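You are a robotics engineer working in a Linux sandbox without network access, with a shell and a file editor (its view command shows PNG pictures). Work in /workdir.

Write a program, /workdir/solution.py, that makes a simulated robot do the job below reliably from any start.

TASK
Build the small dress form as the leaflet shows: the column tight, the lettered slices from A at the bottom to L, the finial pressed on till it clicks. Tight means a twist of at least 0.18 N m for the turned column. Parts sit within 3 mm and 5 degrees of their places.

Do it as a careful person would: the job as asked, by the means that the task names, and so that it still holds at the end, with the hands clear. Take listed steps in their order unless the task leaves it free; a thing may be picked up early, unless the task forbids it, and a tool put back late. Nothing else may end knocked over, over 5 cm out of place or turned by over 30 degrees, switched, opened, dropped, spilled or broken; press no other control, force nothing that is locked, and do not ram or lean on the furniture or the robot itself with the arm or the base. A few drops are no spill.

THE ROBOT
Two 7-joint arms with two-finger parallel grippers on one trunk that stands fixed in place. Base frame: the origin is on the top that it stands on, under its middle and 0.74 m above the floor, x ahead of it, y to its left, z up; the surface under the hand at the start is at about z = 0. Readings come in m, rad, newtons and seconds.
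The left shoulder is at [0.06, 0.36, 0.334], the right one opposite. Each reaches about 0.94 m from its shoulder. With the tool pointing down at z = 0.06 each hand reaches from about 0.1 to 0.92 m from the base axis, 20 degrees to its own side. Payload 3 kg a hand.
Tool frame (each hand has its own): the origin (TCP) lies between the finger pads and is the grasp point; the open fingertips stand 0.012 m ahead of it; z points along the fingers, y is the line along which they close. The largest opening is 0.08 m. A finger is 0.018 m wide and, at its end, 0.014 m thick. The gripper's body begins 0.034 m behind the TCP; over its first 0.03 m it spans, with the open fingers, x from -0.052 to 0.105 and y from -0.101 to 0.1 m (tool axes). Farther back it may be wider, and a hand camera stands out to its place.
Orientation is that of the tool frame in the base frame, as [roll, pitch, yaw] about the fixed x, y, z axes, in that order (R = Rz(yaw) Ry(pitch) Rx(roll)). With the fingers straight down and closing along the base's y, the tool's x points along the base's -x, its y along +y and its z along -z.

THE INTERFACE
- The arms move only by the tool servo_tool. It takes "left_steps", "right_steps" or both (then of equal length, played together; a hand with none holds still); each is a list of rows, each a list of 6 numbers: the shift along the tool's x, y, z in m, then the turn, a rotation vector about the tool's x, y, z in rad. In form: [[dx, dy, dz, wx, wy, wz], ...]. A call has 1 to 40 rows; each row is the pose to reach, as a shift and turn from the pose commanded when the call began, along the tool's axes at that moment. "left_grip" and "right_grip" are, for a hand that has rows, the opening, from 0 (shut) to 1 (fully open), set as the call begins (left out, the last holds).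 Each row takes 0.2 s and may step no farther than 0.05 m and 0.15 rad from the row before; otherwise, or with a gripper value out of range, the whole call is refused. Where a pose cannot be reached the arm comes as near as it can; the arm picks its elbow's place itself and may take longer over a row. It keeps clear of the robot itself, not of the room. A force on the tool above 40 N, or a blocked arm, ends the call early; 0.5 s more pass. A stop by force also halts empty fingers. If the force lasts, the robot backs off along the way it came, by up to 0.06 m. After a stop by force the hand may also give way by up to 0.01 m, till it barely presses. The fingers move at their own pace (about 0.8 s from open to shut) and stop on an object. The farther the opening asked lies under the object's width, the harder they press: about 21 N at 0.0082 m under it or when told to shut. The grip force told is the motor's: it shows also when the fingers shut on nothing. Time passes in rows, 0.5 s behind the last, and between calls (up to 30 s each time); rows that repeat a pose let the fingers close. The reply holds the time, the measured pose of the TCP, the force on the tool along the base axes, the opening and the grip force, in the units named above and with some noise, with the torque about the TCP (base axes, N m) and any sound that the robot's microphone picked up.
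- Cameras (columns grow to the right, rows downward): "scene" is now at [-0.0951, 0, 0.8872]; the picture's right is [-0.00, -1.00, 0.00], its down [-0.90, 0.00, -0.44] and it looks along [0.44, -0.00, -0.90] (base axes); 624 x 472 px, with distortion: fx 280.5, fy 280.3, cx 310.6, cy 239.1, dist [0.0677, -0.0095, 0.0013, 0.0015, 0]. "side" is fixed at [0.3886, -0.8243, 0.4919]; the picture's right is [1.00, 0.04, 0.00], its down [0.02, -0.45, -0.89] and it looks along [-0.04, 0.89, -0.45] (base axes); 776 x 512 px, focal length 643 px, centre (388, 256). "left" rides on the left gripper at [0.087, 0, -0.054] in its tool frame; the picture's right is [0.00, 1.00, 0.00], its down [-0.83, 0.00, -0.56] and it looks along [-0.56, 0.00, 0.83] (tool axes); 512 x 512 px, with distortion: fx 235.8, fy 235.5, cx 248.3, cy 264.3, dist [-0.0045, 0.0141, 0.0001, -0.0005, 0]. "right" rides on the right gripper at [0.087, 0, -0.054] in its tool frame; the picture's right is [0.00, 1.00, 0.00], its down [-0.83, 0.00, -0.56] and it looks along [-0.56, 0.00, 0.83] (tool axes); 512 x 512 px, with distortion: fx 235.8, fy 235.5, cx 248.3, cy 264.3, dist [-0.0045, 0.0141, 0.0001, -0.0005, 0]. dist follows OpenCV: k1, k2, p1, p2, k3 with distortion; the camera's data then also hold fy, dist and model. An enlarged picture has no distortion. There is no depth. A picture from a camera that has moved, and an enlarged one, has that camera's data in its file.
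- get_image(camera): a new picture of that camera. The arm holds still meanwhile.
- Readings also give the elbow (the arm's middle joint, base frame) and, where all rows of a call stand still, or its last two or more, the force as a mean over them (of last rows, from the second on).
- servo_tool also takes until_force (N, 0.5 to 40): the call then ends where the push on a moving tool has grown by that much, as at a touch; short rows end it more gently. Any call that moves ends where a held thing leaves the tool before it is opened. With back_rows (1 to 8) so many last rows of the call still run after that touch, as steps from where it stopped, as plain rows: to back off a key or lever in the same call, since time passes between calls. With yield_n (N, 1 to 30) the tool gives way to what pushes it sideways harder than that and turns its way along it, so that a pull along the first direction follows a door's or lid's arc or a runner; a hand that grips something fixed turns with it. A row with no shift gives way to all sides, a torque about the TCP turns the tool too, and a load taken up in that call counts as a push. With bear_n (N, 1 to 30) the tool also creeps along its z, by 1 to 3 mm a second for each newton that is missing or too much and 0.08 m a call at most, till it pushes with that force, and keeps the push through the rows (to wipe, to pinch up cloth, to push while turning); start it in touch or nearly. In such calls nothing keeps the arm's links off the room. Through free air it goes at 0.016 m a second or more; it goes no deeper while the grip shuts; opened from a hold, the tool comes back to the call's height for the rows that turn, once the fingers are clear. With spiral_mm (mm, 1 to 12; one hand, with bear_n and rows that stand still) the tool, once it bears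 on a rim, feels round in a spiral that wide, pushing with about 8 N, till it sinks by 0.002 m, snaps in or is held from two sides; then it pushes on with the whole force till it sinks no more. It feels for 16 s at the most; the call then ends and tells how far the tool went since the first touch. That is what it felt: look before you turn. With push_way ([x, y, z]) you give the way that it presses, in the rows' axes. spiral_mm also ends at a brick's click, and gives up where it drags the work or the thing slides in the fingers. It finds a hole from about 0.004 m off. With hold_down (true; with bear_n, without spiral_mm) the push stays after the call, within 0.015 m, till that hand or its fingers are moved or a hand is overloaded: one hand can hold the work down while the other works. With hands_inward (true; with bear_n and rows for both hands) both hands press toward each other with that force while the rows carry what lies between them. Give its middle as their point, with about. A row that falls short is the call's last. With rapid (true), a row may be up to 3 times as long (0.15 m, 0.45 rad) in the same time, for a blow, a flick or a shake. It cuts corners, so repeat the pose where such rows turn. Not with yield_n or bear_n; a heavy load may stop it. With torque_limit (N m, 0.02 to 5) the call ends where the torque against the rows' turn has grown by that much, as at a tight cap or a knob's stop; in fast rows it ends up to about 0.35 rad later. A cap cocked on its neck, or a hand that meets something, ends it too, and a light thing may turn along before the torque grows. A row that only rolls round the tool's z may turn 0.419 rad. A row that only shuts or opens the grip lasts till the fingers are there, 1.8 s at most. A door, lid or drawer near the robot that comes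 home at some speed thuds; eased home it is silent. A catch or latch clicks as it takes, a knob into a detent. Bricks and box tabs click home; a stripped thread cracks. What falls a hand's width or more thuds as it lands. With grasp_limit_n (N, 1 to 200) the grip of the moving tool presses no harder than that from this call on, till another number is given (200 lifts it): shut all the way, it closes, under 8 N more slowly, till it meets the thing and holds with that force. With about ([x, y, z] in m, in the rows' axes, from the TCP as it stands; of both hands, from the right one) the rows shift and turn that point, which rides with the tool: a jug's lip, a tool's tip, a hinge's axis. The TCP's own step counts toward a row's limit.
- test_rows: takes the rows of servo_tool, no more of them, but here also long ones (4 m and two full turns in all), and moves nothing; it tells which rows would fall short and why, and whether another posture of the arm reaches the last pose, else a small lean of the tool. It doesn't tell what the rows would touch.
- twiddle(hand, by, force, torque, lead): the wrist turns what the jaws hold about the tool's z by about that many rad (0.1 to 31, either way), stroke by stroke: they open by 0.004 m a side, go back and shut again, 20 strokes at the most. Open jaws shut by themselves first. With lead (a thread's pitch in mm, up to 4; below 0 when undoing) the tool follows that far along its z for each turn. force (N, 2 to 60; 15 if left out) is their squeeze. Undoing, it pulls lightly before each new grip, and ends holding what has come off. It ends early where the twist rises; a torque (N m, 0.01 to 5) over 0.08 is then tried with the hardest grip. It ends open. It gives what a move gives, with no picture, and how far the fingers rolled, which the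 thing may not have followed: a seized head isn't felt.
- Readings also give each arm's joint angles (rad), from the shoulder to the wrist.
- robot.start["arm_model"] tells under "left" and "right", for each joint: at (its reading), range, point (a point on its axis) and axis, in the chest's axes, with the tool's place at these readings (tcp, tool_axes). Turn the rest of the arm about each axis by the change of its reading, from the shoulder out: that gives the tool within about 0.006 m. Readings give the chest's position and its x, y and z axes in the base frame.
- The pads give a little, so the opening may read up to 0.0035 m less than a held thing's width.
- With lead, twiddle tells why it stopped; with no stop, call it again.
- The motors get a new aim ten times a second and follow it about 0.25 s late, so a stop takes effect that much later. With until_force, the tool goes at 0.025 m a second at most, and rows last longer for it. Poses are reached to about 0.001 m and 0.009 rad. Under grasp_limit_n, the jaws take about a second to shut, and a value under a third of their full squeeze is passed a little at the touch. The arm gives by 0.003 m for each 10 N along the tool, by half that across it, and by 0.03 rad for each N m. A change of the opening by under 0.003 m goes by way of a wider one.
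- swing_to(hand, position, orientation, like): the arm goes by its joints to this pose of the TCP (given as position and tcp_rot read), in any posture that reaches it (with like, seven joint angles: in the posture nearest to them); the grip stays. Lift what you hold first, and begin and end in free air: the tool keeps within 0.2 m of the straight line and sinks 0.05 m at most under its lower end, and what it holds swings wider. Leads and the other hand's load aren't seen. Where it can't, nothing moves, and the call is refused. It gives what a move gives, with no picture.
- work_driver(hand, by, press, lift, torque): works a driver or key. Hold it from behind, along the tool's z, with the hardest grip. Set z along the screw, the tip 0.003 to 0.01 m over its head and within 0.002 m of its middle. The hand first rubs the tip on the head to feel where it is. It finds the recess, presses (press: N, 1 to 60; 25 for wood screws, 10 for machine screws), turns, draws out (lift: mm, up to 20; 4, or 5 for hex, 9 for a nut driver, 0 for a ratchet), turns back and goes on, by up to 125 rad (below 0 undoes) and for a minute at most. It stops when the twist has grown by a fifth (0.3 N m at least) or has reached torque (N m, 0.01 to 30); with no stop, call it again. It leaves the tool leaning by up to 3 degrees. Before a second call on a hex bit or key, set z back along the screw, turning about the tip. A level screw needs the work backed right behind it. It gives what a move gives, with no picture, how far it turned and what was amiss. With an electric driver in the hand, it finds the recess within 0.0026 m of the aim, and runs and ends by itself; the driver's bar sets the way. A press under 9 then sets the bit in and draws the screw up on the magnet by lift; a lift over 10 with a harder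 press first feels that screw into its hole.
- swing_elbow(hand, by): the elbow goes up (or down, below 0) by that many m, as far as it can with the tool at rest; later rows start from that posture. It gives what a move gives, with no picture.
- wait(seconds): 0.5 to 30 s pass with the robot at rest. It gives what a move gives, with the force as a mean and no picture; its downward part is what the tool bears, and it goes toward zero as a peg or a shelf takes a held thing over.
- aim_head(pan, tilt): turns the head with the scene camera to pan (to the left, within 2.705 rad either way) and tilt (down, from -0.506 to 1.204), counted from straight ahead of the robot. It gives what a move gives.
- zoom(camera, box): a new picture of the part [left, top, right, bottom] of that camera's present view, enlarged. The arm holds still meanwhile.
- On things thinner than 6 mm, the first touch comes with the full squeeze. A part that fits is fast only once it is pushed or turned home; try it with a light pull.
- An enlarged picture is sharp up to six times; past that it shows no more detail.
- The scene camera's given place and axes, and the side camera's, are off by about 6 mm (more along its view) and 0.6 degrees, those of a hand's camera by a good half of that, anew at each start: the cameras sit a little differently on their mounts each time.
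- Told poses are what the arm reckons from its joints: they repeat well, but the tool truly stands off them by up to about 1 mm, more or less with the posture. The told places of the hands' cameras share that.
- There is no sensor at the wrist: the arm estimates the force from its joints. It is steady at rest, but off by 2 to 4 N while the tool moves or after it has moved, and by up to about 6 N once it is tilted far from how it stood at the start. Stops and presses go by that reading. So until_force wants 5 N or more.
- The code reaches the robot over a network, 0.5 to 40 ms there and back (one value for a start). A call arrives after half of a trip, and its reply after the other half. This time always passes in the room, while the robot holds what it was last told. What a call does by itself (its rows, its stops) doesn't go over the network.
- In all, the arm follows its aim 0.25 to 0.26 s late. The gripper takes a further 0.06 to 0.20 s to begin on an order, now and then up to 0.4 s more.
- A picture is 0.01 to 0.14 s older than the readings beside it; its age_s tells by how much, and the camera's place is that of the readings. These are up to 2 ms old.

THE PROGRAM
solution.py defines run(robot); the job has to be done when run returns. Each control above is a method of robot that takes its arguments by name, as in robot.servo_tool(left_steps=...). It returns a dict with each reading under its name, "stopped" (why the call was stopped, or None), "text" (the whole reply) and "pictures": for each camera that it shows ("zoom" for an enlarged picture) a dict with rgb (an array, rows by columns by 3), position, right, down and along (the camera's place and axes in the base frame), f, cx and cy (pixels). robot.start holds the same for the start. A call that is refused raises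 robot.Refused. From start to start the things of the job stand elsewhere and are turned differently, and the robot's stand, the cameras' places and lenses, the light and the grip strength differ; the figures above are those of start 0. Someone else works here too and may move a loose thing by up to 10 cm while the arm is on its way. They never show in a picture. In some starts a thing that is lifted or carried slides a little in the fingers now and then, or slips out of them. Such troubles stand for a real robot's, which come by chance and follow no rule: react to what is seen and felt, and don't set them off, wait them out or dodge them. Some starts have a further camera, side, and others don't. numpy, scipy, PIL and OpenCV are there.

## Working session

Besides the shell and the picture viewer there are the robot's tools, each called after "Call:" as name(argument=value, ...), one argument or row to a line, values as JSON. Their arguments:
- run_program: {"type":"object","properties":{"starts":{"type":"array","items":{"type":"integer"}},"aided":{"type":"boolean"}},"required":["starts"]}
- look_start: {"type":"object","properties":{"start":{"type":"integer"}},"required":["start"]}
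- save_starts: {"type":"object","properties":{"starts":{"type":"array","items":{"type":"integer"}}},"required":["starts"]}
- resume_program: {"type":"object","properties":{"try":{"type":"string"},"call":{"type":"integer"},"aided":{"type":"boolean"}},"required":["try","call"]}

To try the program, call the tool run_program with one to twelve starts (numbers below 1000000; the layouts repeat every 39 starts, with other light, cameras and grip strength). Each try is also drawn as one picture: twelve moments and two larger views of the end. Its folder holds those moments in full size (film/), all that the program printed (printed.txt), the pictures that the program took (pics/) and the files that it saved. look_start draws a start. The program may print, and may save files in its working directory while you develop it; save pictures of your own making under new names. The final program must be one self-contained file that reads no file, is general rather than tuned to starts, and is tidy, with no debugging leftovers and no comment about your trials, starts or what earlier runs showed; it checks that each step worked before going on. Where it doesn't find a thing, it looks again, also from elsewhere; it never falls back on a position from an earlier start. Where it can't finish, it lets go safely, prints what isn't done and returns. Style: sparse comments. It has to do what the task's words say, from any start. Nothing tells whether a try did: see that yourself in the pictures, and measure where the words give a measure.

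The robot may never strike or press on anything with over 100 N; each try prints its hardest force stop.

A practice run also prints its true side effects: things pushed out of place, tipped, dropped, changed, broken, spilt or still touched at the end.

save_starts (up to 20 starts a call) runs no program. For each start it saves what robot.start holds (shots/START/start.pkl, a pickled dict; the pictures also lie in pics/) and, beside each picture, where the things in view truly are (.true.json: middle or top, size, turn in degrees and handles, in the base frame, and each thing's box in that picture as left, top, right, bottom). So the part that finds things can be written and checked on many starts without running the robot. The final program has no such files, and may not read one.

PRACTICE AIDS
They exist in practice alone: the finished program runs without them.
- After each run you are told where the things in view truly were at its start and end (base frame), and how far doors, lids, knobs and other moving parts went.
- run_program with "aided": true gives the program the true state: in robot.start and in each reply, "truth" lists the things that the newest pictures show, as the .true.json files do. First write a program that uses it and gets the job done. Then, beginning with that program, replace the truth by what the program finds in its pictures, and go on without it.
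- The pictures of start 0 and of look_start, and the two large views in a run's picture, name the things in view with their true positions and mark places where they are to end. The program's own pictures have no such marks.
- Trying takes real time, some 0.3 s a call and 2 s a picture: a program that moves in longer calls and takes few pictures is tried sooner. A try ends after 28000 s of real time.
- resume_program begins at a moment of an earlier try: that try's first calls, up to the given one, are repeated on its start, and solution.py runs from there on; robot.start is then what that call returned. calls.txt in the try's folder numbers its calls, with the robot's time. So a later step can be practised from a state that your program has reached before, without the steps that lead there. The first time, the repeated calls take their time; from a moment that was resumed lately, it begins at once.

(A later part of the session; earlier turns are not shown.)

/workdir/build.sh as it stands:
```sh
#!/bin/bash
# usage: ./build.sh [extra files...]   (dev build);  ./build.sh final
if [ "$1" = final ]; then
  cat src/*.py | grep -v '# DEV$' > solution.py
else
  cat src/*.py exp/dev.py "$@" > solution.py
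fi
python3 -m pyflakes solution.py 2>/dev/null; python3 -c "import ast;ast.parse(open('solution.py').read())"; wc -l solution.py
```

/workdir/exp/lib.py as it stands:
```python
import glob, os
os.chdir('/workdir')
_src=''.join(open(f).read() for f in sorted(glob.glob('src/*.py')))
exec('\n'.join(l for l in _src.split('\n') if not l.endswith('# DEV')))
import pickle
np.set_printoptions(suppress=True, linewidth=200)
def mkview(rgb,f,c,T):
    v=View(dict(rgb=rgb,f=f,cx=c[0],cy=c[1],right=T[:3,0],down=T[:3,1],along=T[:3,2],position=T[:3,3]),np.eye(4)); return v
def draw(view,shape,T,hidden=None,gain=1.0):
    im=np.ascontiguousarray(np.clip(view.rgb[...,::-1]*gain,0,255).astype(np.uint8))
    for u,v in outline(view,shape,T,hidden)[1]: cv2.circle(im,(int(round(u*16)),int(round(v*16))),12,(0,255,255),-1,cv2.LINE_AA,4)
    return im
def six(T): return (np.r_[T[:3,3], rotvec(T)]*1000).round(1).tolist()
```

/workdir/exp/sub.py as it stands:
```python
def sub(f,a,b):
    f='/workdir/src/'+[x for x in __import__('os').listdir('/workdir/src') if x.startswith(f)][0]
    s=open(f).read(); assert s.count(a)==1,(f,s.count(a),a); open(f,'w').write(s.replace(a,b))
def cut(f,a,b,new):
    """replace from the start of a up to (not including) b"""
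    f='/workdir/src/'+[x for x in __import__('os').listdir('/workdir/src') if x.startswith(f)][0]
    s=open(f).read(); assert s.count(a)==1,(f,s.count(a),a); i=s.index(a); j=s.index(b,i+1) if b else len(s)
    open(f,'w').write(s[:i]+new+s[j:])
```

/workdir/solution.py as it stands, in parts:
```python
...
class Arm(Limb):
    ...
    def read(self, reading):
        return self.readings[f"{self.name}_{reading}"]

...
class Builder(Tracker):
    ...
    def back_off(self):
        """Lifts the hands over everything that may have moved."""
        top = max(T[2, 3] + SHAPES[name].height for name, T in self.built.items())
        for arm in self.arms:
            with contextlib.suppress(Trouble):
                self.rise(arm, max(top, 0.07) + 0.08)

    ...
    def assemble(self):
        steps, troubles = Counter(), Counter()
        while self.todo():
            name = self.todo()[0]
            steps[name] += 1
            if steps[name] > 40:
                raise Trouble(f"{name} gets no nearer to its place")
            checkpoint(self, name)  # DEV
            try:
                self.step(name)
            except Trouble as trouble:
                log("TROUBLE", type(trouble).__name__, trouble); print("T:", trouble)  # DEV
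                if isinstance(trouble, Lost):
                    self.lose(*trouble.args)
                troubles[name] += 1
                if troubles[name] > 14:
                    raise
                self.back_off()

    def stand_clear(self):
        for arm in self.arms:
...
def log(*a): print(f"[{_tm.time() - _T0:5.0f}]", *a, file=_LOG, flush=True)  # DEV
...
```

```bash
cd /workdir && cat src/i_plan* src/g_grips*; cat exp/mock.py
```

```text
# ---------------------------------------------------------------- planning

Plan = namedtuple("Plan", "cost name arm grip target use")
NO_PLAN = Plan(np.inf, *[None] * 5)
# The part whose pin another part goes onto, where that is not the part right under it.
PINS = {"column": "foot", "finial": "neck"}
NEIGHBOURHOOD, LEAST_GAP = 0.15, 0.004


def under(name):
    return (("foot",) + ORDER)[ORDER.index(name)]


class Planner(Bench):
    """Chooses the arm and the grip for each part."""

    def __init__(self, robot):
        super().__init__(robot)
        self.failed, self.least_gap = [], LEAST_GAP

    @property
    def ready_arms(self):
        return [arm for arm in self.arms if arm.calibrated]

    def tower(self, name):
        """The parts up to the named one, as they stand or will stand."""
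        parts = dict(self.built)
        for n in ORDER[:ORDER.index(name) + 1]:
            parts.setdefault(n, parts[under(n)] @ shift(z=SHAPES[under(n)].seat))
        return parts

    def surroundings(self, name):
        """The relief without this part. The foot's slope is not in the way of a part that lies on it."""
        T = self.loose[name]
        sunk = 0 if lies_flat(T) or toppled(T) else 0.01
        return self.relief([name], {**self.built, "foot": shift(z=-sunk) @ self.built["foot"]})

    def efforts(self, arm, poses, openings, relief):
        """How awkward each pose is for this arm; infinite where it cannot be taken from above."""
        poses, other = np.array(poses), self.other(arm)
        openings = np.broadcast_to(openings, len(poses))
        (postures, strain), (raised, raised_strain) = arm.postures(poses), arm.postures(shift(z=0.045) @ poses)
        strain = np.maximum(strain, raised_strain)
        room = np.minimum(*(arm.room(q, other, other.upright(other.parks)) for q in (postures, raised)))
        folded = np.maximum(postures, raised)[:, 3] > arm.tightest - 0.01
        awkward = folded + np.maximum(2 - room / 0.025, 0) + np.maximum(2 * arm.skew(poses) - 1, 0)
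        costs = np.where((strain < 1) & (room > 0), strain + awkward, np.inf)
        for margin, penalty in ((self.least_gap, np.inf), (0.008, 0.6), (0.016, 0.3)):
            widened = relief.widened(margin)
            for opening in set(openings[np.isfinite(costs)]):
                rows = np.flatnonzero(np.isfinite(costs) & (openings == opening))
                costs[rows[widened.headroom(arm, postures[rows], opening) < 0]] += penalty
        for failed_arm, T in self.failed:
            likeness = np.maximum(1 - abs(poses - T).max((1, 2)), 0.3) * (norm(poses[:, :3, 3] - T[:3, 3]) < 0.03)
            costs += 2 * likeness * (failed_arm is arm)
        return costs

    def pick_efforts(self, arm, choice, T, relief):
        return self.efforts(arm, [T @ g.tool for g in choice], [g.opening for g in choice], relief) + [g.cost for g in choice]

    def targets(self, name):
        """The poses that a part may take on the tower, each with a cost."""
        seat = self.tower(name)[name]
        if name in SLICES:
            return [(seat, 0.0)]
        turned = [seat @ spin(yaw) for yaw in AROUND]
        costs = np.zeros(len(turned))
        if name == "hip":
            # The hip plate sets the way that all slices face.
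            for arm, height in itertools.product(self.ready_arms, (0.03, 0.18)):
                costs += np.minimum(self.efforts(arm, [T @ tool_pose((0, 0, height), 0) for T in turned], 0.07, self.ground), 3)
            costs = (costs + np.roll(costs, len(costs) // 2)) / 2
        return list(zip(turned, costs - costs.min()))

    def best_move(self, name, targets, use):
        """The easiest way to take a part from where it lies to one of the targets."""
        start, relief = self.loose[name], self.surroundings(name)
        there = self.relief([name], {}).with_parts(self.built) if use == MOUNT else relief
        choice = touches(name, toppled(start)) if use == SLIDE else [g for g in grips(name, start) if g.use >= use]
        best = NO_PLAN
        for arm in self.ready_arms if choice and targets else ():
            costs = self.pick_efforts(arm, choice, start, relief)
            for k in np.argsort(costs)[:12]:
                if costs[k] + min(cost for _, cost in targets) >= best.cost:
                    break
                poses = np.array([T @ choice[k].tool for T in [start] + [T for T, _ in targets]])
                rolls = arm.upright(poses)[:, 6]
                totals = (costs[k] + self.efforts(arm, poses[1:], choice[k].opening, there)
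                          + 0.05 * abs(rolls[1:] - rolls[0]) + [cost for _, cost in targets])
                if totals.min() < best.cost:
                    best = Plan(totals.min(), name, arm, choice[k], targets[totals.argmin()][0], use)
        return best

    def resting_places(self, name, near, shun=None):
        """Free places on the table, each with a cost, from which the part can go onto the tower in its turn."""
        tower = self.tower(name)
        relief = Relief(np.maximum(self.relief([name]).heights, self.relief([name], tower).heights))
        spots = grid(np.arange(0.15, 0.6, 0.015), tower["foot"][1, 3] + np.arange(-0.7, 0.7, 0.015), [0])
        spots = spots[relief.widened(SHAPES[name].radius + 0.012).at(spots) == 0]
        if shun is not None:
            spots = spots[norm(spots - shun) > NEIGHBOURHOOD + 0.02]
        spread = []
        for spot in spots[np.argsort(norm(spots - near))]:
            if len(spread) < 40 and all(norm(spot - s) > 0.04 + 0.1 * norm(spot - near) for s in spread):
                spread.append(spot)
        places = [pose(spot) @ spin(yaw) for spot in spread for yaw in AROUND[::2]]
        grip, costs = upright_grips(name)[0], np.full(len(places), np.inf)
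        for arm in self.ready_arms:
            if places and arm.postures([tower[name] @ spin(yaw) @ grip.tool for yaw in (0, np.pi)])[1].min() < 1:
                one = self.efforts(arm, [T @ grip.tool for T in places], grip.opening, relief).reshape(-1, 8)
                both = np.sort([one, np.roll(one, 4, 1)], 0)
                costs = np.minimum(costs, (both[0] + np.minimum(both[1], 1)).ravel())
        places = [(T, cost + norm(T[:3, 3] - near)) for T, cost in zip(places, costs) if np.isfinite(cost)]
        return sorted(places, key=lambda place: place[1])

    def detour(self, name, shun=None):
        """A move to a better place on the table. A toppled part is, if it can be, let go so that it falls upright."""
        shape, places = SHAPES[name], self.resting_places(name, self.loose[name][:3, 3], shun)
        if toppled(self.loose[name]):
            steepest = np.diag(np.arctan(np.ptp(shape.points, axis=0)[[1, 0, 2]] / shape.seat) - 0.3)
            from_its_side = ([int(shape.round)], (0, 0.5, -0.5, 1, -1), (0, 0.005))
            options = from_its_side if self.loose[name][2, 2] > -0.5 else ([0, 1], (1, -1), (0.025, 0.04, 0.055))
            ways = [(share * steepest[axis], drop, abs(share) + 60 * drop) for axis, share, drop in itertools.product(*options)]
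            if shun is not None:
                ways.append(((0, np.pi / 2 if shape.round else np.pi, 0), 0, 7))
            places = [(shape.resting(T[:3, 3] + (0, 0, drop), spin(yaw_of(T)) @ pose(turn=tilt)), cost + extra)
                      for T, cost in places[:120] for tilt, drop, extra in ways]
        return self.best_move(name, places, CARRY)

    def slide_out(self, name):
        """A slide over the table, out of a corner where no grip fits."""
        T, relief = self.loose[name], self.surroundings(name)
        rim = apply(T, SHAPES[name].body.rings()[0])
        low = (relief.heights < 0.07).astype(np.float32)
        openness = Relief(ndimage.distance_transform_edt(low) * Relief.CELL + 0.2 * cv2.GaussianBlur(low, (0, 0), 20))
        targets = []
        for yaw in AROUND if SHAPES[name].flat and abs(T[2, 2]) > 0.92 else ():
            for distance in np.arange(0.01, 0.075, 0.01):
                move = distance * spin(yaw)[:3, 0]
                downhill = T[2, 2] * T[:3, 2] @ unit(move) > 0.05
                if downhill or (relief.at(rim + move) > relief.at(rim)).any():
                    break
                gain = openness.at(T[:3, 3] + move) - openness.at(T[:3, 3])
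                if gain > 0.02:
                    targets.append((pose(move) @ T, 20 * (0.11 - gain)))
        return self.best_move(name, targets, SLIDE)

    def plan(self, name):
        """The next move towards getting this part onto the tower."""
        place = self.loose[name][:3, 3]
        if SHAPES[name].round and lies_flat(self.loose[name]):
            self.loose[name] = pose(place) @ spin(self.arms[int(place[1] < 0)].bearing(place))
        plan = self.best_move(name, self.targets(name), MOUNT)
        for other_way, extra in ((self.detour, 2), (self.slide_out, 15 if toppled(self.loose[name]) else 5)):
            if plan.cost > extra + 0.5:
                other = other_way(name)
                plan = min(plan, other._replace(cost=other.cost + extra), key=lambda p: p.cost)
        return plan

    def make_room(self, name):
        """A move that takes this part, or one of its neighbours, well away from where it lies."""
        place = self.loose[name][:3, 3]
        distances = {n: norm(T[:3, 3] - place) for n, T in self.loose.items()}
        for neighbour in sorted(distances, key=lambda n: distances[n] - SHAPES[n].height):
            if distances[neighbour] < NEIGHBOURHOOD and (plan := self.detour(neighbour, place)).arm:
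                return plan
        self.lose(name, place)
        self.least_gap = 0
        raise NoWay(f"no hand can get at {name}")

    def hemmed_in(self, name):
        """Whether the tower will be in the way of every good grip when this part's turn comes."""
        T = self.loose[name]
        if apart(T, self.built["foot"])[0] > 0.25:
            return False
        now, later = (min(self.pick_efforts(arm, grips(name, T), T, self.relief([name], built)).min() for arm in self.ready_arms)
                      for built in (self.built, self.tower(name)))
        return later > now + 1.5


# ---------------------------------------------------------------- grips

# What a grip is good for; one that will do for mounting will also do for carrying.
SLIDE, CARRY, MOUNT = range(3)
# tool is the hand's pose in the part's frame.
Grip = namedtuple("Grip", "tool width opening cost use")
# part is the part's pose in the tool frame.
Hold = namedtuple("Hold", "name part width")
# A place to squeeze, with the fingertips' height over the part's bottom; lengths in mm.
Pinch = namedtuple("Pinch", "middle yaws tip width cost")
AROUND = np.arange(16) * np.pi / 8
LEANS = (0, 0.2, -0.2, 0.4, -0.4, -0.5, 0.6, -0.7, 0.85, 0.93, 1.0, 1.15)
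ROUND_PINCHES = {"collar": [(2, 30, 0)], "column": [(37.5, 27.2, 0), (12, 27.2, 1)], "neck": [(7.5, 24.8, 0), (12, 24.4, 1), (23, 6, 2.5)],
                 "ring": [(1.5, 27, 0)], "finial": [(2, 17, 0), (7, 17, 1), (10.5, 17, 2.5)]}
# Where a toppled round part is taken, in mm from its bottom.
WAISTS = {"collar": (5,), "column": (44, 19), "neck": (16.5,), "ring": (4,), "finial": (14,)}


def make_grip(tool, width, cost, use, aside=0.0):
    return Grip(tool @ shift(y=aside), width * MM, min(width * MM + 0.014 + 2 * abs(aside), OPEN), cost, use)


def tip_depth(lean):
    return TIP * np.cos(lean) + 0.009 * abs(np.sin(lean))


def tips_at(place, yaw, lean):
    """The tool's pose with the lowest edge of the fingertips at place."""
    ahead = max(TIP * abs(np.sin(lean)) - 0.009 * np.cos(lean), 0)
    return tool_pose(place + apply(spin(yaw), (np.sign(lean) * ahead, 0, tip_depth(lean))), yaw, lean)


def pinches(name):
    shape = SHAPES[name]
    if shape.round:
        return [Pinch((0, 0), AROUND, *pinch) for pinch in ROUND_PINCHES[name]]
    body, top, lengthwise = shape.body, shape.seat / MM + 0.7, (np.pi / 2, -np.pi / 2)
    found = [Pinch((0, (body.back - body.front) / 2), (0, np.pi), tip, body.front + body.back, cost)
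             for tip, cost in ((2, 0), (6.5, 1.5))]
    if body.half <= 35:
        found.append(Pinch((0, 0), lengthwise, 2, 2 * body.half, 1))
    if name == "L":
        return found + [Pinch((0, 0), AROUND, top, 10, 3)]
    return found + [Pinch((0.75, 0), lengthwise, top, 37.4, 3), Pinch((15, 0), AROUND, top, 9, 4), Pinch((-15, 0), AROUND, top, 6, 5)]


@functools.lru_cache(None)
def upright_grips(name):
    found = []
    for pinch in pinches(name):
        for yaw, lean in itertools.product(pinch.yaws, LEANS):
            tool, cost = tips_at(np.r_[pinch.middle, pinch.tip] * MM, yaw, lean), pinch.cost + 2 * abs(lean)
            found.append(make_grip(tool, pinch.width, cost, MOUNT if pinch.cost < 2 else CARRY))
            if not SHAPES[name].flat and pinch.tip <= 12:
                # With the hand to one side, a closing finger pushes the part to the middle.
                found += [make_grip(tool, pinch.width, cost + 3, CARRY, aside) for aside in (0.021, -0.021)]
    return found


def face_down(shape):
    return pose((0, 0, shape.rim), (0, np.pi, 0))


@functools.lru_cache(None)
def touches(name, overturned):
    """Ways to lay both fingertips, or one of them, on a flat part's upper face."""
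    shape, found = SHAPES[name], []
    leans = (0, 0.25, -0.25, 0.4, -0.4, -0.6, 0.8, 1.0)
    for yaw, lean, side in itertools.product(AROUND, leans, (0, 1, -1)):
        # The touch is in the middle of the face, or on the hand's side of it.
        for way in sorted({(0, 0), (np.sign(lean), 0), (np.sign(lean), side)}) if lean or side else ():
            back = spin(yaw)[:2, :2] @ way
            spot = 0.65 * back * shape.body.profile[-1, 0] / max(shape.body.gauge(back), 1e-6)
            tool = tips_at(np.r_[spot, shape.rim], yaw, lean) @ shift(y=side * (OPEN / 2 + 0.006))
            found.append(Grip(face_down(shape) @ tool if overturned else tool, 0, OPEN * abs(side),
                              abs(lean) + 0.65 * norm(way) + 0.5 * abs(side), SLIDE))
    return found


@functools.lru_cache(None)
def toppled_grips(name):
    """Grips for a part on its side or on its face. The more one leans, the farther it can turn the part."""
    shape, on_side, found = SHAPES[name], pose(turn=(0, -np.pi / 2, 0)), []
    for side, lean in itertools.product((0, 1), LEANS):
        cost = 4 - 3 * abs(lean - 0.18)
        if shape.round:
            width = pinches(name)[0].width
            height = max(0.003 + tip_depth(lean) - width * MM / 2, 0)
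            found += [make_grip(on_side @ tool_pose((waist * MM, 0, height), side * np.pi, lean), width, cost, CARRY)
                      for waist in WAISTS[name]]
            by_the_ends = on_side @ tool_pose((shape.height / 2, 0, height), (side + 0.5) * np.pi, lean)
            found.append(make_grip(by_the_ends, shape.height / MM, 5 + abs(lean), CARRY))
        else:
            found += [make_grip(face_down(shape) @ tips_at(np.r_[pinch.middle, pinch.tip] * MM, pinch.yaws[side], lean),
                                pinch.width, cost + pinch.cost, CARRY) for pinch in pinches(name) if pinch.cost < 2]
            by_the_edge = tips_at((0, 0, np.ptp(shape.points[:, 1]) - 0.009), side * np.pi, lean)
            found += [make_grip(inv(shape.resting(0, pose(turn=(roll, 0, 0)))) @ by_the_edge, shape.rim / MM, 4 + abs(lean), CARRY)
                      for roll in (np.pi / 2, -np.pi / 2)]
    return found


def grips(name, T):
    """The ways to take a part that lies at T."""
    return toppled_grips(name) if toppled(T) else upright_grips(name)


exec(open('/workdir/exp/lib.py').read())
import sys, json, time, re
from multiprocessing import Pool
class R:
    start=pickle.load(open('shots/0/start.pkl','rb'))
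    class Refused(Exception): pass
def setq(arm,q):
    T=arm.links(q[None])[0,6]
    arm.readings[arm.name+'_position']=T[:3,3]; arm.readings[arm.name+'_tcp_rot']=Rotation.from_matrix(T[:3,:3]).as_euler('xyz'); arm.readings[arm.name+'_joint angles']=q; arm.aim=T
def follow(self,poses,opening=None,**o):
    if opening is not None: self.readings[self.name+'_finger_gap']=opening or B.width
    if 'torque_limit' in o: poses=poses[:1]
    for T in poses[::max(1,len(poses)//6)]+poses[-1:]:
        q,s=self.postures([T],self.posture)
        if s[0]>1.25: break
        setq(self,q[0])
    self.sounds.add('snap'); return dict(stopped=None,text='')
Arm.follow=follow
def swing(self,goal,q): B.swung+=abs(q-self.posture).max()/0.7; setq(self,q)
Arm.swing=swing
class B(Builder):
    width=0; swung=0
    def measure(self,arm,name,guesses,*a,**k): return (self.built[name] if name in self.built else guesses[0]),0.8
    def pick(self,arm,name,grip): B.width=grip.width; super().pick(arm,name,grip)
    def find(self,name): self.loose[name]=shift(*self.missing.pop(name)[:2])@spin(yaw_of(self.last))
    def look_around(self,p): self.notes.append('LOOK')
    def carry_out(self,p):
        name=p.name; self.last=p.target
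        if p.cost>1.5 or p.use<2: self.notes.append(f"{name} {p.arm.name[0]}{p.cost:.1f}/{tilt_of(self.loose[name]@p.grip.tool@DOWN):.1f}"+["D","*",""][p.use])
        super().carry_out(p)
    def step(self,name):
        try: super().step(name)
        except Trouble as t: self.notes.append(f"[{name}: {t}]"); raise
def layout(k,seed=0):
    b=B(R); b.notes=[]; rng=np.random.default_rng(k+100*seed)
    for a in b.arms: a.calibrated=True; setq(a,a.postures(a.parks[:1])[0][0])
    real=[f for f in sorted(glob.glob('runs/*/survey.pkl')) if int(re.search(r'start(\d+)',f)[1])%39==k and int(f[5:8])>=11]
    if real:
        s=pickle.load(open(real[-1],'rb')); b.loose=dict(s['loose'])
        b.ground=Relief.from_views([(mkview(*v),b.loose) for v in s['views']],b.arms)
    else:
        things=max((json.load(open(f)) for f in glob.glob(f'shots/{k}/pics/*.true.json')),key=lambda t:len(str(t)))
        things=things if isinstance(things,list) else things['things']
        for t in things:
            n={'form foot':'foot','column collar':'collar','hip plate':'hip','form neck':'neck'}.get(t['name'])
            if n is None: n=[x for x in SLICES if x not in b.loose][0]
            b.loose[n]=shift(*t['centre'][:2])@spin(np.radians(t['yaw']))
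        x=Relief.cells()[...,0]; last=max(apply(T,SHAPES[n].points)[:,0].max() for n,T in b.loose.items())+0.015
        b.ground=Relief(np.maximum(Relief.robot_itself(b.arms),np.where(x>last+0.14,2,np.clip((x-last)*1.75,0,0.275))))
    def free(n,p): return b.relief([n]).widened(SHAPES[n].radius+0.004).at(p)==0 and p[0]>0.09
    for n in SHAPES:
        while n not in b.loose:
            p=np.r_[rng.uniform(0.1,0.55),b.loose['foot'][1,3]+rng.uniform(-.45,.45),0]
            if free(n,p): b.loose[n]=pose(p)@spin(rng.uniform(0,7))
    if seed:
        for n in ORDER:
            for _ in range(9):
                p=b.loose[n][:3,3]+np.r_[rng.uniform(-.08,.08,2),0]
                if free(n,p): b.loose[n]=pose(p)@spin(rng.uniform(0,7)); break
    b.built={'foot':level(b.loose.pop('foot'))}
    return b,bool(real)
def one(a):
    k,seed=a; t=time.time(); B.swung=0
    try: b,real=layout(k,seed)
    except KeyError as e: return f'{k} no {e}'
    try: b.assemble(); res='ok'
    except Trouble as e:
        n=[n for n in ORDER if n not in b.built]
        res='FAIL '+(f"{n[0]} {b.loose[n[0]][:2,3].round(3)} {np.degrees(yaw_of(b.loose[n[0]])):.0f} foot {b.built['foot'][:2,3].round(3)}" if n and n[0] in b.loose else str(e))
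    return f"{k}{'r'*real} {res} sw{B.swung:.0f} "+' '.join(f"{n}{f'x{c}'*(c>1)}" for n,c in Counter(b.notes).items())[:230]
if __name__=='__main__':
    seed=int(sys.argv[1]); ks=[int(a) for a in sys.argv[2:]] or range(39)
    with Pool(os.cpu_count()) as p:
        for r in p.imap(one,[(k,seed) for k in ks]):
            if '[' in r or 'ok' not in r or os.environ.get('V'): print(r,flush=True)
```

```bash
cd /workdir && time python3 exp/why2.py 25 neck; cat src/a_head.py
```

```text
[ 0.16607492  0.39482271 -0.00004445]
{'C': array([ 0.068, -0.087]), 'neck': array([0., 0.])}
left w24 z0.026 lean 1.00 yaw 0.32 s 0.04 0.04 room 0.043 keepout -0.002 at [0.009 0.04  0.012] op 0.080 all -0.058 floor -0.051 at [-0.032  0.034 -0.13 ] [0.287 0.448 0.069]
left w6 z0.037 lean 1.00 yaw 0.32 s 0.00 0.00 room 0.038 keepout -0.000 at [ 0.009 -0.01   0.012] op 0.020 all -0.052 floor -0.052 at [-0.032  0.088 -0.07 ] [0.216 0.504 0.048]
left w24 z0.026 lean 1.00 yaw 0.32 s 0.04 0.04 room 0.043 keepout -0.002 at [ 0.009 -0.04   0.012] op 0.080 all -0.058 floor -0.053 at [-0.032  0.061 -0.07 ] [0.218 0.498 0.037]
left w25 z0.022 lean 1.00 yaw 0.32 s 0.04 0.04 room 0.045 keepout -0.002 at [0.009 0.04  0.012] op 0.080 all -0.062 floor -0.055 at [-0.032  0.034 -0.13 ] [0.287 0.448 0.065]
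left w25 z0.022 lean 1.00 yaw 0.32 s 0.04 0.04 room 0.045 keepout -0.002 at [ 0.009 -0.04   0.012] op 0.080 all -0.062 floor -0.058 at [-0.032  0.061 -0.07 ] [0.218 0.498 0.032]
left w24 z0.026 lean 1.00 yaw 0.32 s 0.00 0.00 room 0.042 keepout -0.002 at [ 0.009 -0.019  0.012] op 0.038 all -0.063 floor -0.063 at [-0.032  0.088 -0.07 ] [0.216 0.504 0.037]
left w6 z0.036 lean 1.15 yaw 0.32 s 0.00 0.00 room 0.056 keepout -0.003 at [ 0.009 -0.01   0.012] op 0.020 all -0.065 floor -0.065 at [-0.032  0.088 -0.07 ] [0.219 0.505 0.035]
left w25 z0.022 lean 1.00 yaw 0.32 s 0.00 0.00 room 0.044 keepout -0.002 at [0.009 0.02  0.012] op 0.039 all -0.068 floor -0.068 at [-0.032  0.088 -0.07 ] [0.216 0.504 0.032]
"""Builds the dress form: collar, column, hip plate, slices A to L, neck, ring and finial."""
import contextlib
import copy
import functools
import itertools
import re
from collections import Counter, namedtuple

import cv2
import numpy as np
from scipy import ndimage
from scipy.optimize import least_squares
from scipy.spatial.transform import Rotation

MM = 0.001
HANDS = ("left", "right")
SLICES = tuple("ABCDEFGHIJKL")
# Shares of a part's edges that must be found in a picture.
LIKELY, SURE = 0.4, 0.55
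ORDER = ("collar", "column", "hip") + SLICES + ("neck", "ring", "finial")


class Trouble(Exception):
    """A step did not work."""


class NoWay(Trouble):
    """A hand cannot get there."""


class Unseen(Trouble):
    """A picture does not show what it should."""


class Lost(Trouble):
    """A part is not where it was thought to be; the arguments are its name and its last place."""

    def __str__(self):
        return f"{self.args[0]} has moved or fallen"


# ---------------------------------------------------------------- poses (4 x 4)

def pose(place=(0, 0, 0), turn=None):
    T = np.eye(4)
    T[:3, 3] = place
    if turn is not None:
        turn = np.asarray(turn, float)
        T[:3, :3] = turn if turn.ndim == 2 else cv2.Rodrigues(turn)[0]
    return T


def shift(x=0.0, y=0.0, z=0.0):
    return pose((x, y, z))


def spin(yaw):
    return pose(turn=(0, 0, yaw))


def inv(T):
    return pose(-T[:3, :3].T @ T[:3, 3], T[:3, :3].T)


def apply(T, points):
    return np.asarray(points) @ T[:3, :3].T + T[:3, 3]


def rotvec(T):
    return Rotation.from_matrix(T[:3, :3]).as_rotvec()


def yaw_of(T):
    return np.arctan2(T[1, 0], T[0, 0])


def tilt_of(T):
    return np.arccos(np.clip(T[2, 2], -1, 1))


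def level(T):
    return pose(T[:3, 3]) @ spin(yaw_of(T))


def lies_flat(T):
    return tilt_of(T) < 0.05 and T[2, 3] < 0.004


def toppled(T):
    return tilt_of(T) > 0.8


def wrap(angle):
    return (angle + np.pi) % (2 * np.pi) - np.pi


def norm(v):
    return np.sqrt(np.sum(np.square(v), -1))


def unit(v):
    return v / np.maximum(norm(v), 1e-12)[..., None]


def apart(A, B):
    return norm(A[:3, 3] - B[:3, 3]), norm(rotvec(inv(A) @ B))


def between(A, B, t):
    return pose(A[:3, 3] + t * (B[:3, 3] - A[:3, 3]), (A @ pose(turn=t * rotvec(inv(A) @ B)))[:3, :3])


def grid(*axes):
    return np.stack(np.meshgrid(*axes, indexing="ij"), -1).reshape(-1, len(axes))


real	0m4.849s
user	0m4.428s
sys	0m0.490s
```

```bash
cd /workdir && grep -B8 -A6 "PLAN neck" runs/035_start142/log.txt | cut -c1-200; grep -n "def look_around" -A22 src/*.py | cut -c1-220
```

```text
[  854]   697.3 l servo [307.1, 535.6, 139.9] yaw -2.36 gap 79.9 F [-0.5, -1.0, 1.1] M [-0.599, -0.038, -0.054, 2.653, 0.073, 1.072, -3.065]
[  854]   698.1 l servo [307.0, 535.6, 140.1] yaw -2.36 gap 79.9 F [-0.6, -1.7, 0.6] M [-0.599, -0.04, -0.054, 2.655, 0.073, 1.07, -3.065]
[  856]   699.0 l servo [307.7, 536.3, 159.8] yaw -2.36 gap 79.9 F [-0.3, 0.2, -2.1] M [-0.599, -0.093, -0.058, 2.646, 0.066, 1.129, -3.058]
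[  857]   700.6 l swing [166.0, 595.0, 140.1] yaw -1.57 gap 79.9 F [1.1, 1.2, -1.5] M [-1.169, -0.173, -0.084, 2.815, 0.183, 1.028, -2.95]
[  857]   701.3 l servo [166.0, 595.0, 140.1] yaw -1.57 gap 79.9 F [0.7, 0.2, 0.3] M [-1.168, -0.175, -0.084, 2.815, 0.18, 1.028, -2.95]
[  860]   703.4 l swing [-17.6, 578.9, 140.4] yaw -0.79 gap 79.9 F [0.8, 1.7, -0.6] M [-1.937, -0.248, -0.094, 2.894, 0.175, 1.026, -2.941]
[  860]   704.1 l servo [-17.6, 578.9, 140.5] yaw -0.79 gap 79.9 F [1.1, 1.5, -2.0] M [-1.937, -0.248, -0.094, 2.894, 0.173, 1.026, -2.941]
[  865] STEP neck t 704.1
[  867] PLAN neck left 3.9 grip 3.0 lean 1.0 use 2 [319.3, -19.5, 251.8] yaw -45.5 up [0.0, 0.0, 1.0]
[  870]   710.9 l servo [-17.6, 578.9, 140.4] yaw -0.79 gap 38.4 F [0.0, 1.9, -1.0] M [-1.937, -0.248, -0.094, 2.894, 0.173, 1.025, -2.941]
[  872]   715.6 l swing [171.2, 396.4, 92.2] yaw 0.32 gap 38.4 F [1.0, -0.6, 1.4] M [-0.363, 0.065, 0.047, 2.92, -0.003, 1.159, 0.007]
[  873]   716.3 l servo [170.4, 396.3, 71.8] yaw 0.32 gap 38.4 F [-0.3, 0.4, -1.4] M [-0.365, 0.155, 0.042, 2.906, -0.009, 1.082, 0.005]
[  874]    measure 102 neck 0.74 [168.2, 395.6, 0.7] yaw 18.2 up [-0.002, 0.0, 1.0] moved [2.3, 0.1, 0.8, -0.7, -2.0, -0.0] 
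[  874]   717.1 l servo [174.0, 397.3, 56.4] yaw 0.32 gap 38.4 F [-1.5, -2.2, -0.1] M [-0.314, 0.227, -0.003, 2.882, 0.002, 1.033, -0.003]
[  875]   718.9 l servo [173.2, 397.3, 26.8] yaw 0.32 gap 38.4 F [-0.9, -0.2, -0.6] M [-0.314, 0.358, -0.003, 2.848, 0.002, 0.935, -0.003]
src/j_track.py:57:    def look_around(self, place):
src/j_track.py-58-        """Looks at a place from low down on several sides, to learn how high the things around it are."""
src/j_track.py-59-        for heading in AROUND[::2]:
src/j_track.py-60-            poses = [tool_pose(place + apply(spin(heading), (-back, 0, z)), heading, lean)
src/j_track.py-61-                     for lean, z, back in grid((-0.55, -0.25), (0.14, 0.2), (0.2, 0.26, 0.14))]
src/j_track.py-62-            costs = [self.efforts(arm, poses, OPEN, self.relief()) + 0.1 * np.arange(len(poses)) + 2 * norm(arm.shoulder - place)
src/j_track.py-63-                     for arm in self.ready_arms]
src/j_track.py-64-            if np.isfinite(np.min(costs)):
src/j_track.py-65-                which, k = np.unravel_index(np.argmin(costs), np.shape(costs))
src/j_track.py-66-                arm = self.ready_arms[which]
src/j_track.py-67-                with contextlib.suppress(NoWay):
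src/j_track.py-68-                    self.travel(arm, poses[k])
src/j_track.py-69-                    arm.set_opening(OPEN)
src/j_track.py-70-                    self.sights.append((arm.look(), {}))
src/j_track.py-71-        self.ground = Relief.from_views(self.sights, self.arms)
src/j_track.py-72-        dump("around", dict(views=[(v.rgb, v.f, v.centre, v.T) for v, _ in self.sights], loose=self.loose, heights=self.ground.heights))  # DEV
src/j_track.py-73-
src/j_track.py-74-    def in_sight(self, arm, name):
src/j_track.py-75-        ray = np.linspace(apply(arm.now, CAMERA_PLACE), apply(self.loose[name], (0, 0, SHAPES[name].seat / 2)), 30)
src/j_track.py-76-        return np.all(self.surroundings(name).at(ray) < ray[:, 2])
src/j_track.py-77-
src/j_track.py-78-    def locate(self, arm, name):
src/j_track.py-79-        before = self.loose[name]
```

```bash
cd /workdir && cp -r src old/src_ctx8 && python3 - <<'E'
exec(open('/workdir/exp/sub.py').read())
sub('k','''                log("TROUBLE", type(trouble).__name__, trouble); print("T:", trouble)  # DEV
''','''                log("TROUBLE", type(trouble).__name__, trouble)  # DEV
''')
sub('k','''                    raise
                self.back_off()
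''','''                    raise
                print(f"Trying again: {trouble}.")
                self.back_off()
''')
E
./build.sh final && grep -nE "log\(|dump\(|spy|truth|checkpoint|DEV|pickle|open\(|print\(" solution.py; grep -nE "#" solution.py | cut -c1-170; awk 'length>140' solution.py | wc -l
```

```text
2011 solution.py
421:    image = np.log(cv2.GaussianBlur(view.rgb.astype(np.float32), (0, 0), 0.8) + 6)
498:def footprint(shape):
509:    largest = footprint(shape) + 2 * shape.radius * shape.seat * 1.2
510:    return alike(colour, shape.colour) and 0.4 * footprint(shape) < size < 1.35 * largest
1986:                print(f"Trying again: {trouble}.")
2008:        print(f"Stopped: {trouble}.")
2011:        print("Not done: " + ", ".join(builder.todo()) if builder.todo() else "The dress form is built.")
18:# Shares of a part's edges that must be found in a picture.
42:# ---------------------------------------------------------------- poses (4 x 4)
117:# ---------------------------------------------------------------- shapes of the parts
222:# Outlines of the printed letters on the slices' tops: x, y pairs in tenths of a mm.
250:# Half length, depth to the front and depth to the back of the oval plates, in mm.
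280:# ---------------------------------------------------------------- measuring in pictures
282:# How many pixels away edges are looked for, round by round, when a guess is poor.
531:# ---------------------------------------------------------------- the arms
606:    # Spheres that cover the right arm: link, middle from the link's end, radius, in mm.
648:        # Near the base the elbow bends no farther, so the wrist goes to one side.
707:        # Farther to the side than this, the arm goes only where the table has been seen.
832:# ---------------------------------------------------------------- room to move
935:        # The robot keeps its hands well away from the bases of its arms.
1023:            # Out of a tight place, rows may get through where a swing does not.
1028:# ---------------------------------------------------------------- grips
1030:# What a grip is good for; one that will do for mounting will also do for carrying.
1032:# tool is the hand's pose in the part's frame.
1034:# part is the part's pose in the tool frame.
1036:# A place to squeeze, with the fingertips' height over the part's bottom; lengths in mm.
1042:# Where a toppled round part is taken, in mm from its bottom.
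1082:                # With the hand to one side, a closing finger pushes the part to the middle.
1097:        # The touch is in the middle of the face, or on the hand's side of it.
1134:# ---------------------------------------------------------------- finding things
1249:        # The head's bracket turns with it.
1265:                # What is not on the table is a drawing on a leaflet.
1339:# ---------------------------------------------------------------- planning
1343:# The part whose pin another part goes onto, where that is not the part right under it.
1407:            # The hip plate sets the way that all slices face.
1519:# ---------------------------------------------------------------- keeping track
1634:        # A small change higher up is the play of the joints.
1683:                    # It has been taken for one of the other things on the table.
1701:        # A part that seems sunk into the table or the foot is nearer to the camera.
1708:# ---------------------------------------------------------------- building
1712:# How far above its seat a part may stand before it is screwed or pressed home.
1771:        # A part that has turned in the fingers is put straight only if the hand has room to lean.
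1888:                # Bearing down keeps the foot from turning along.
0
```

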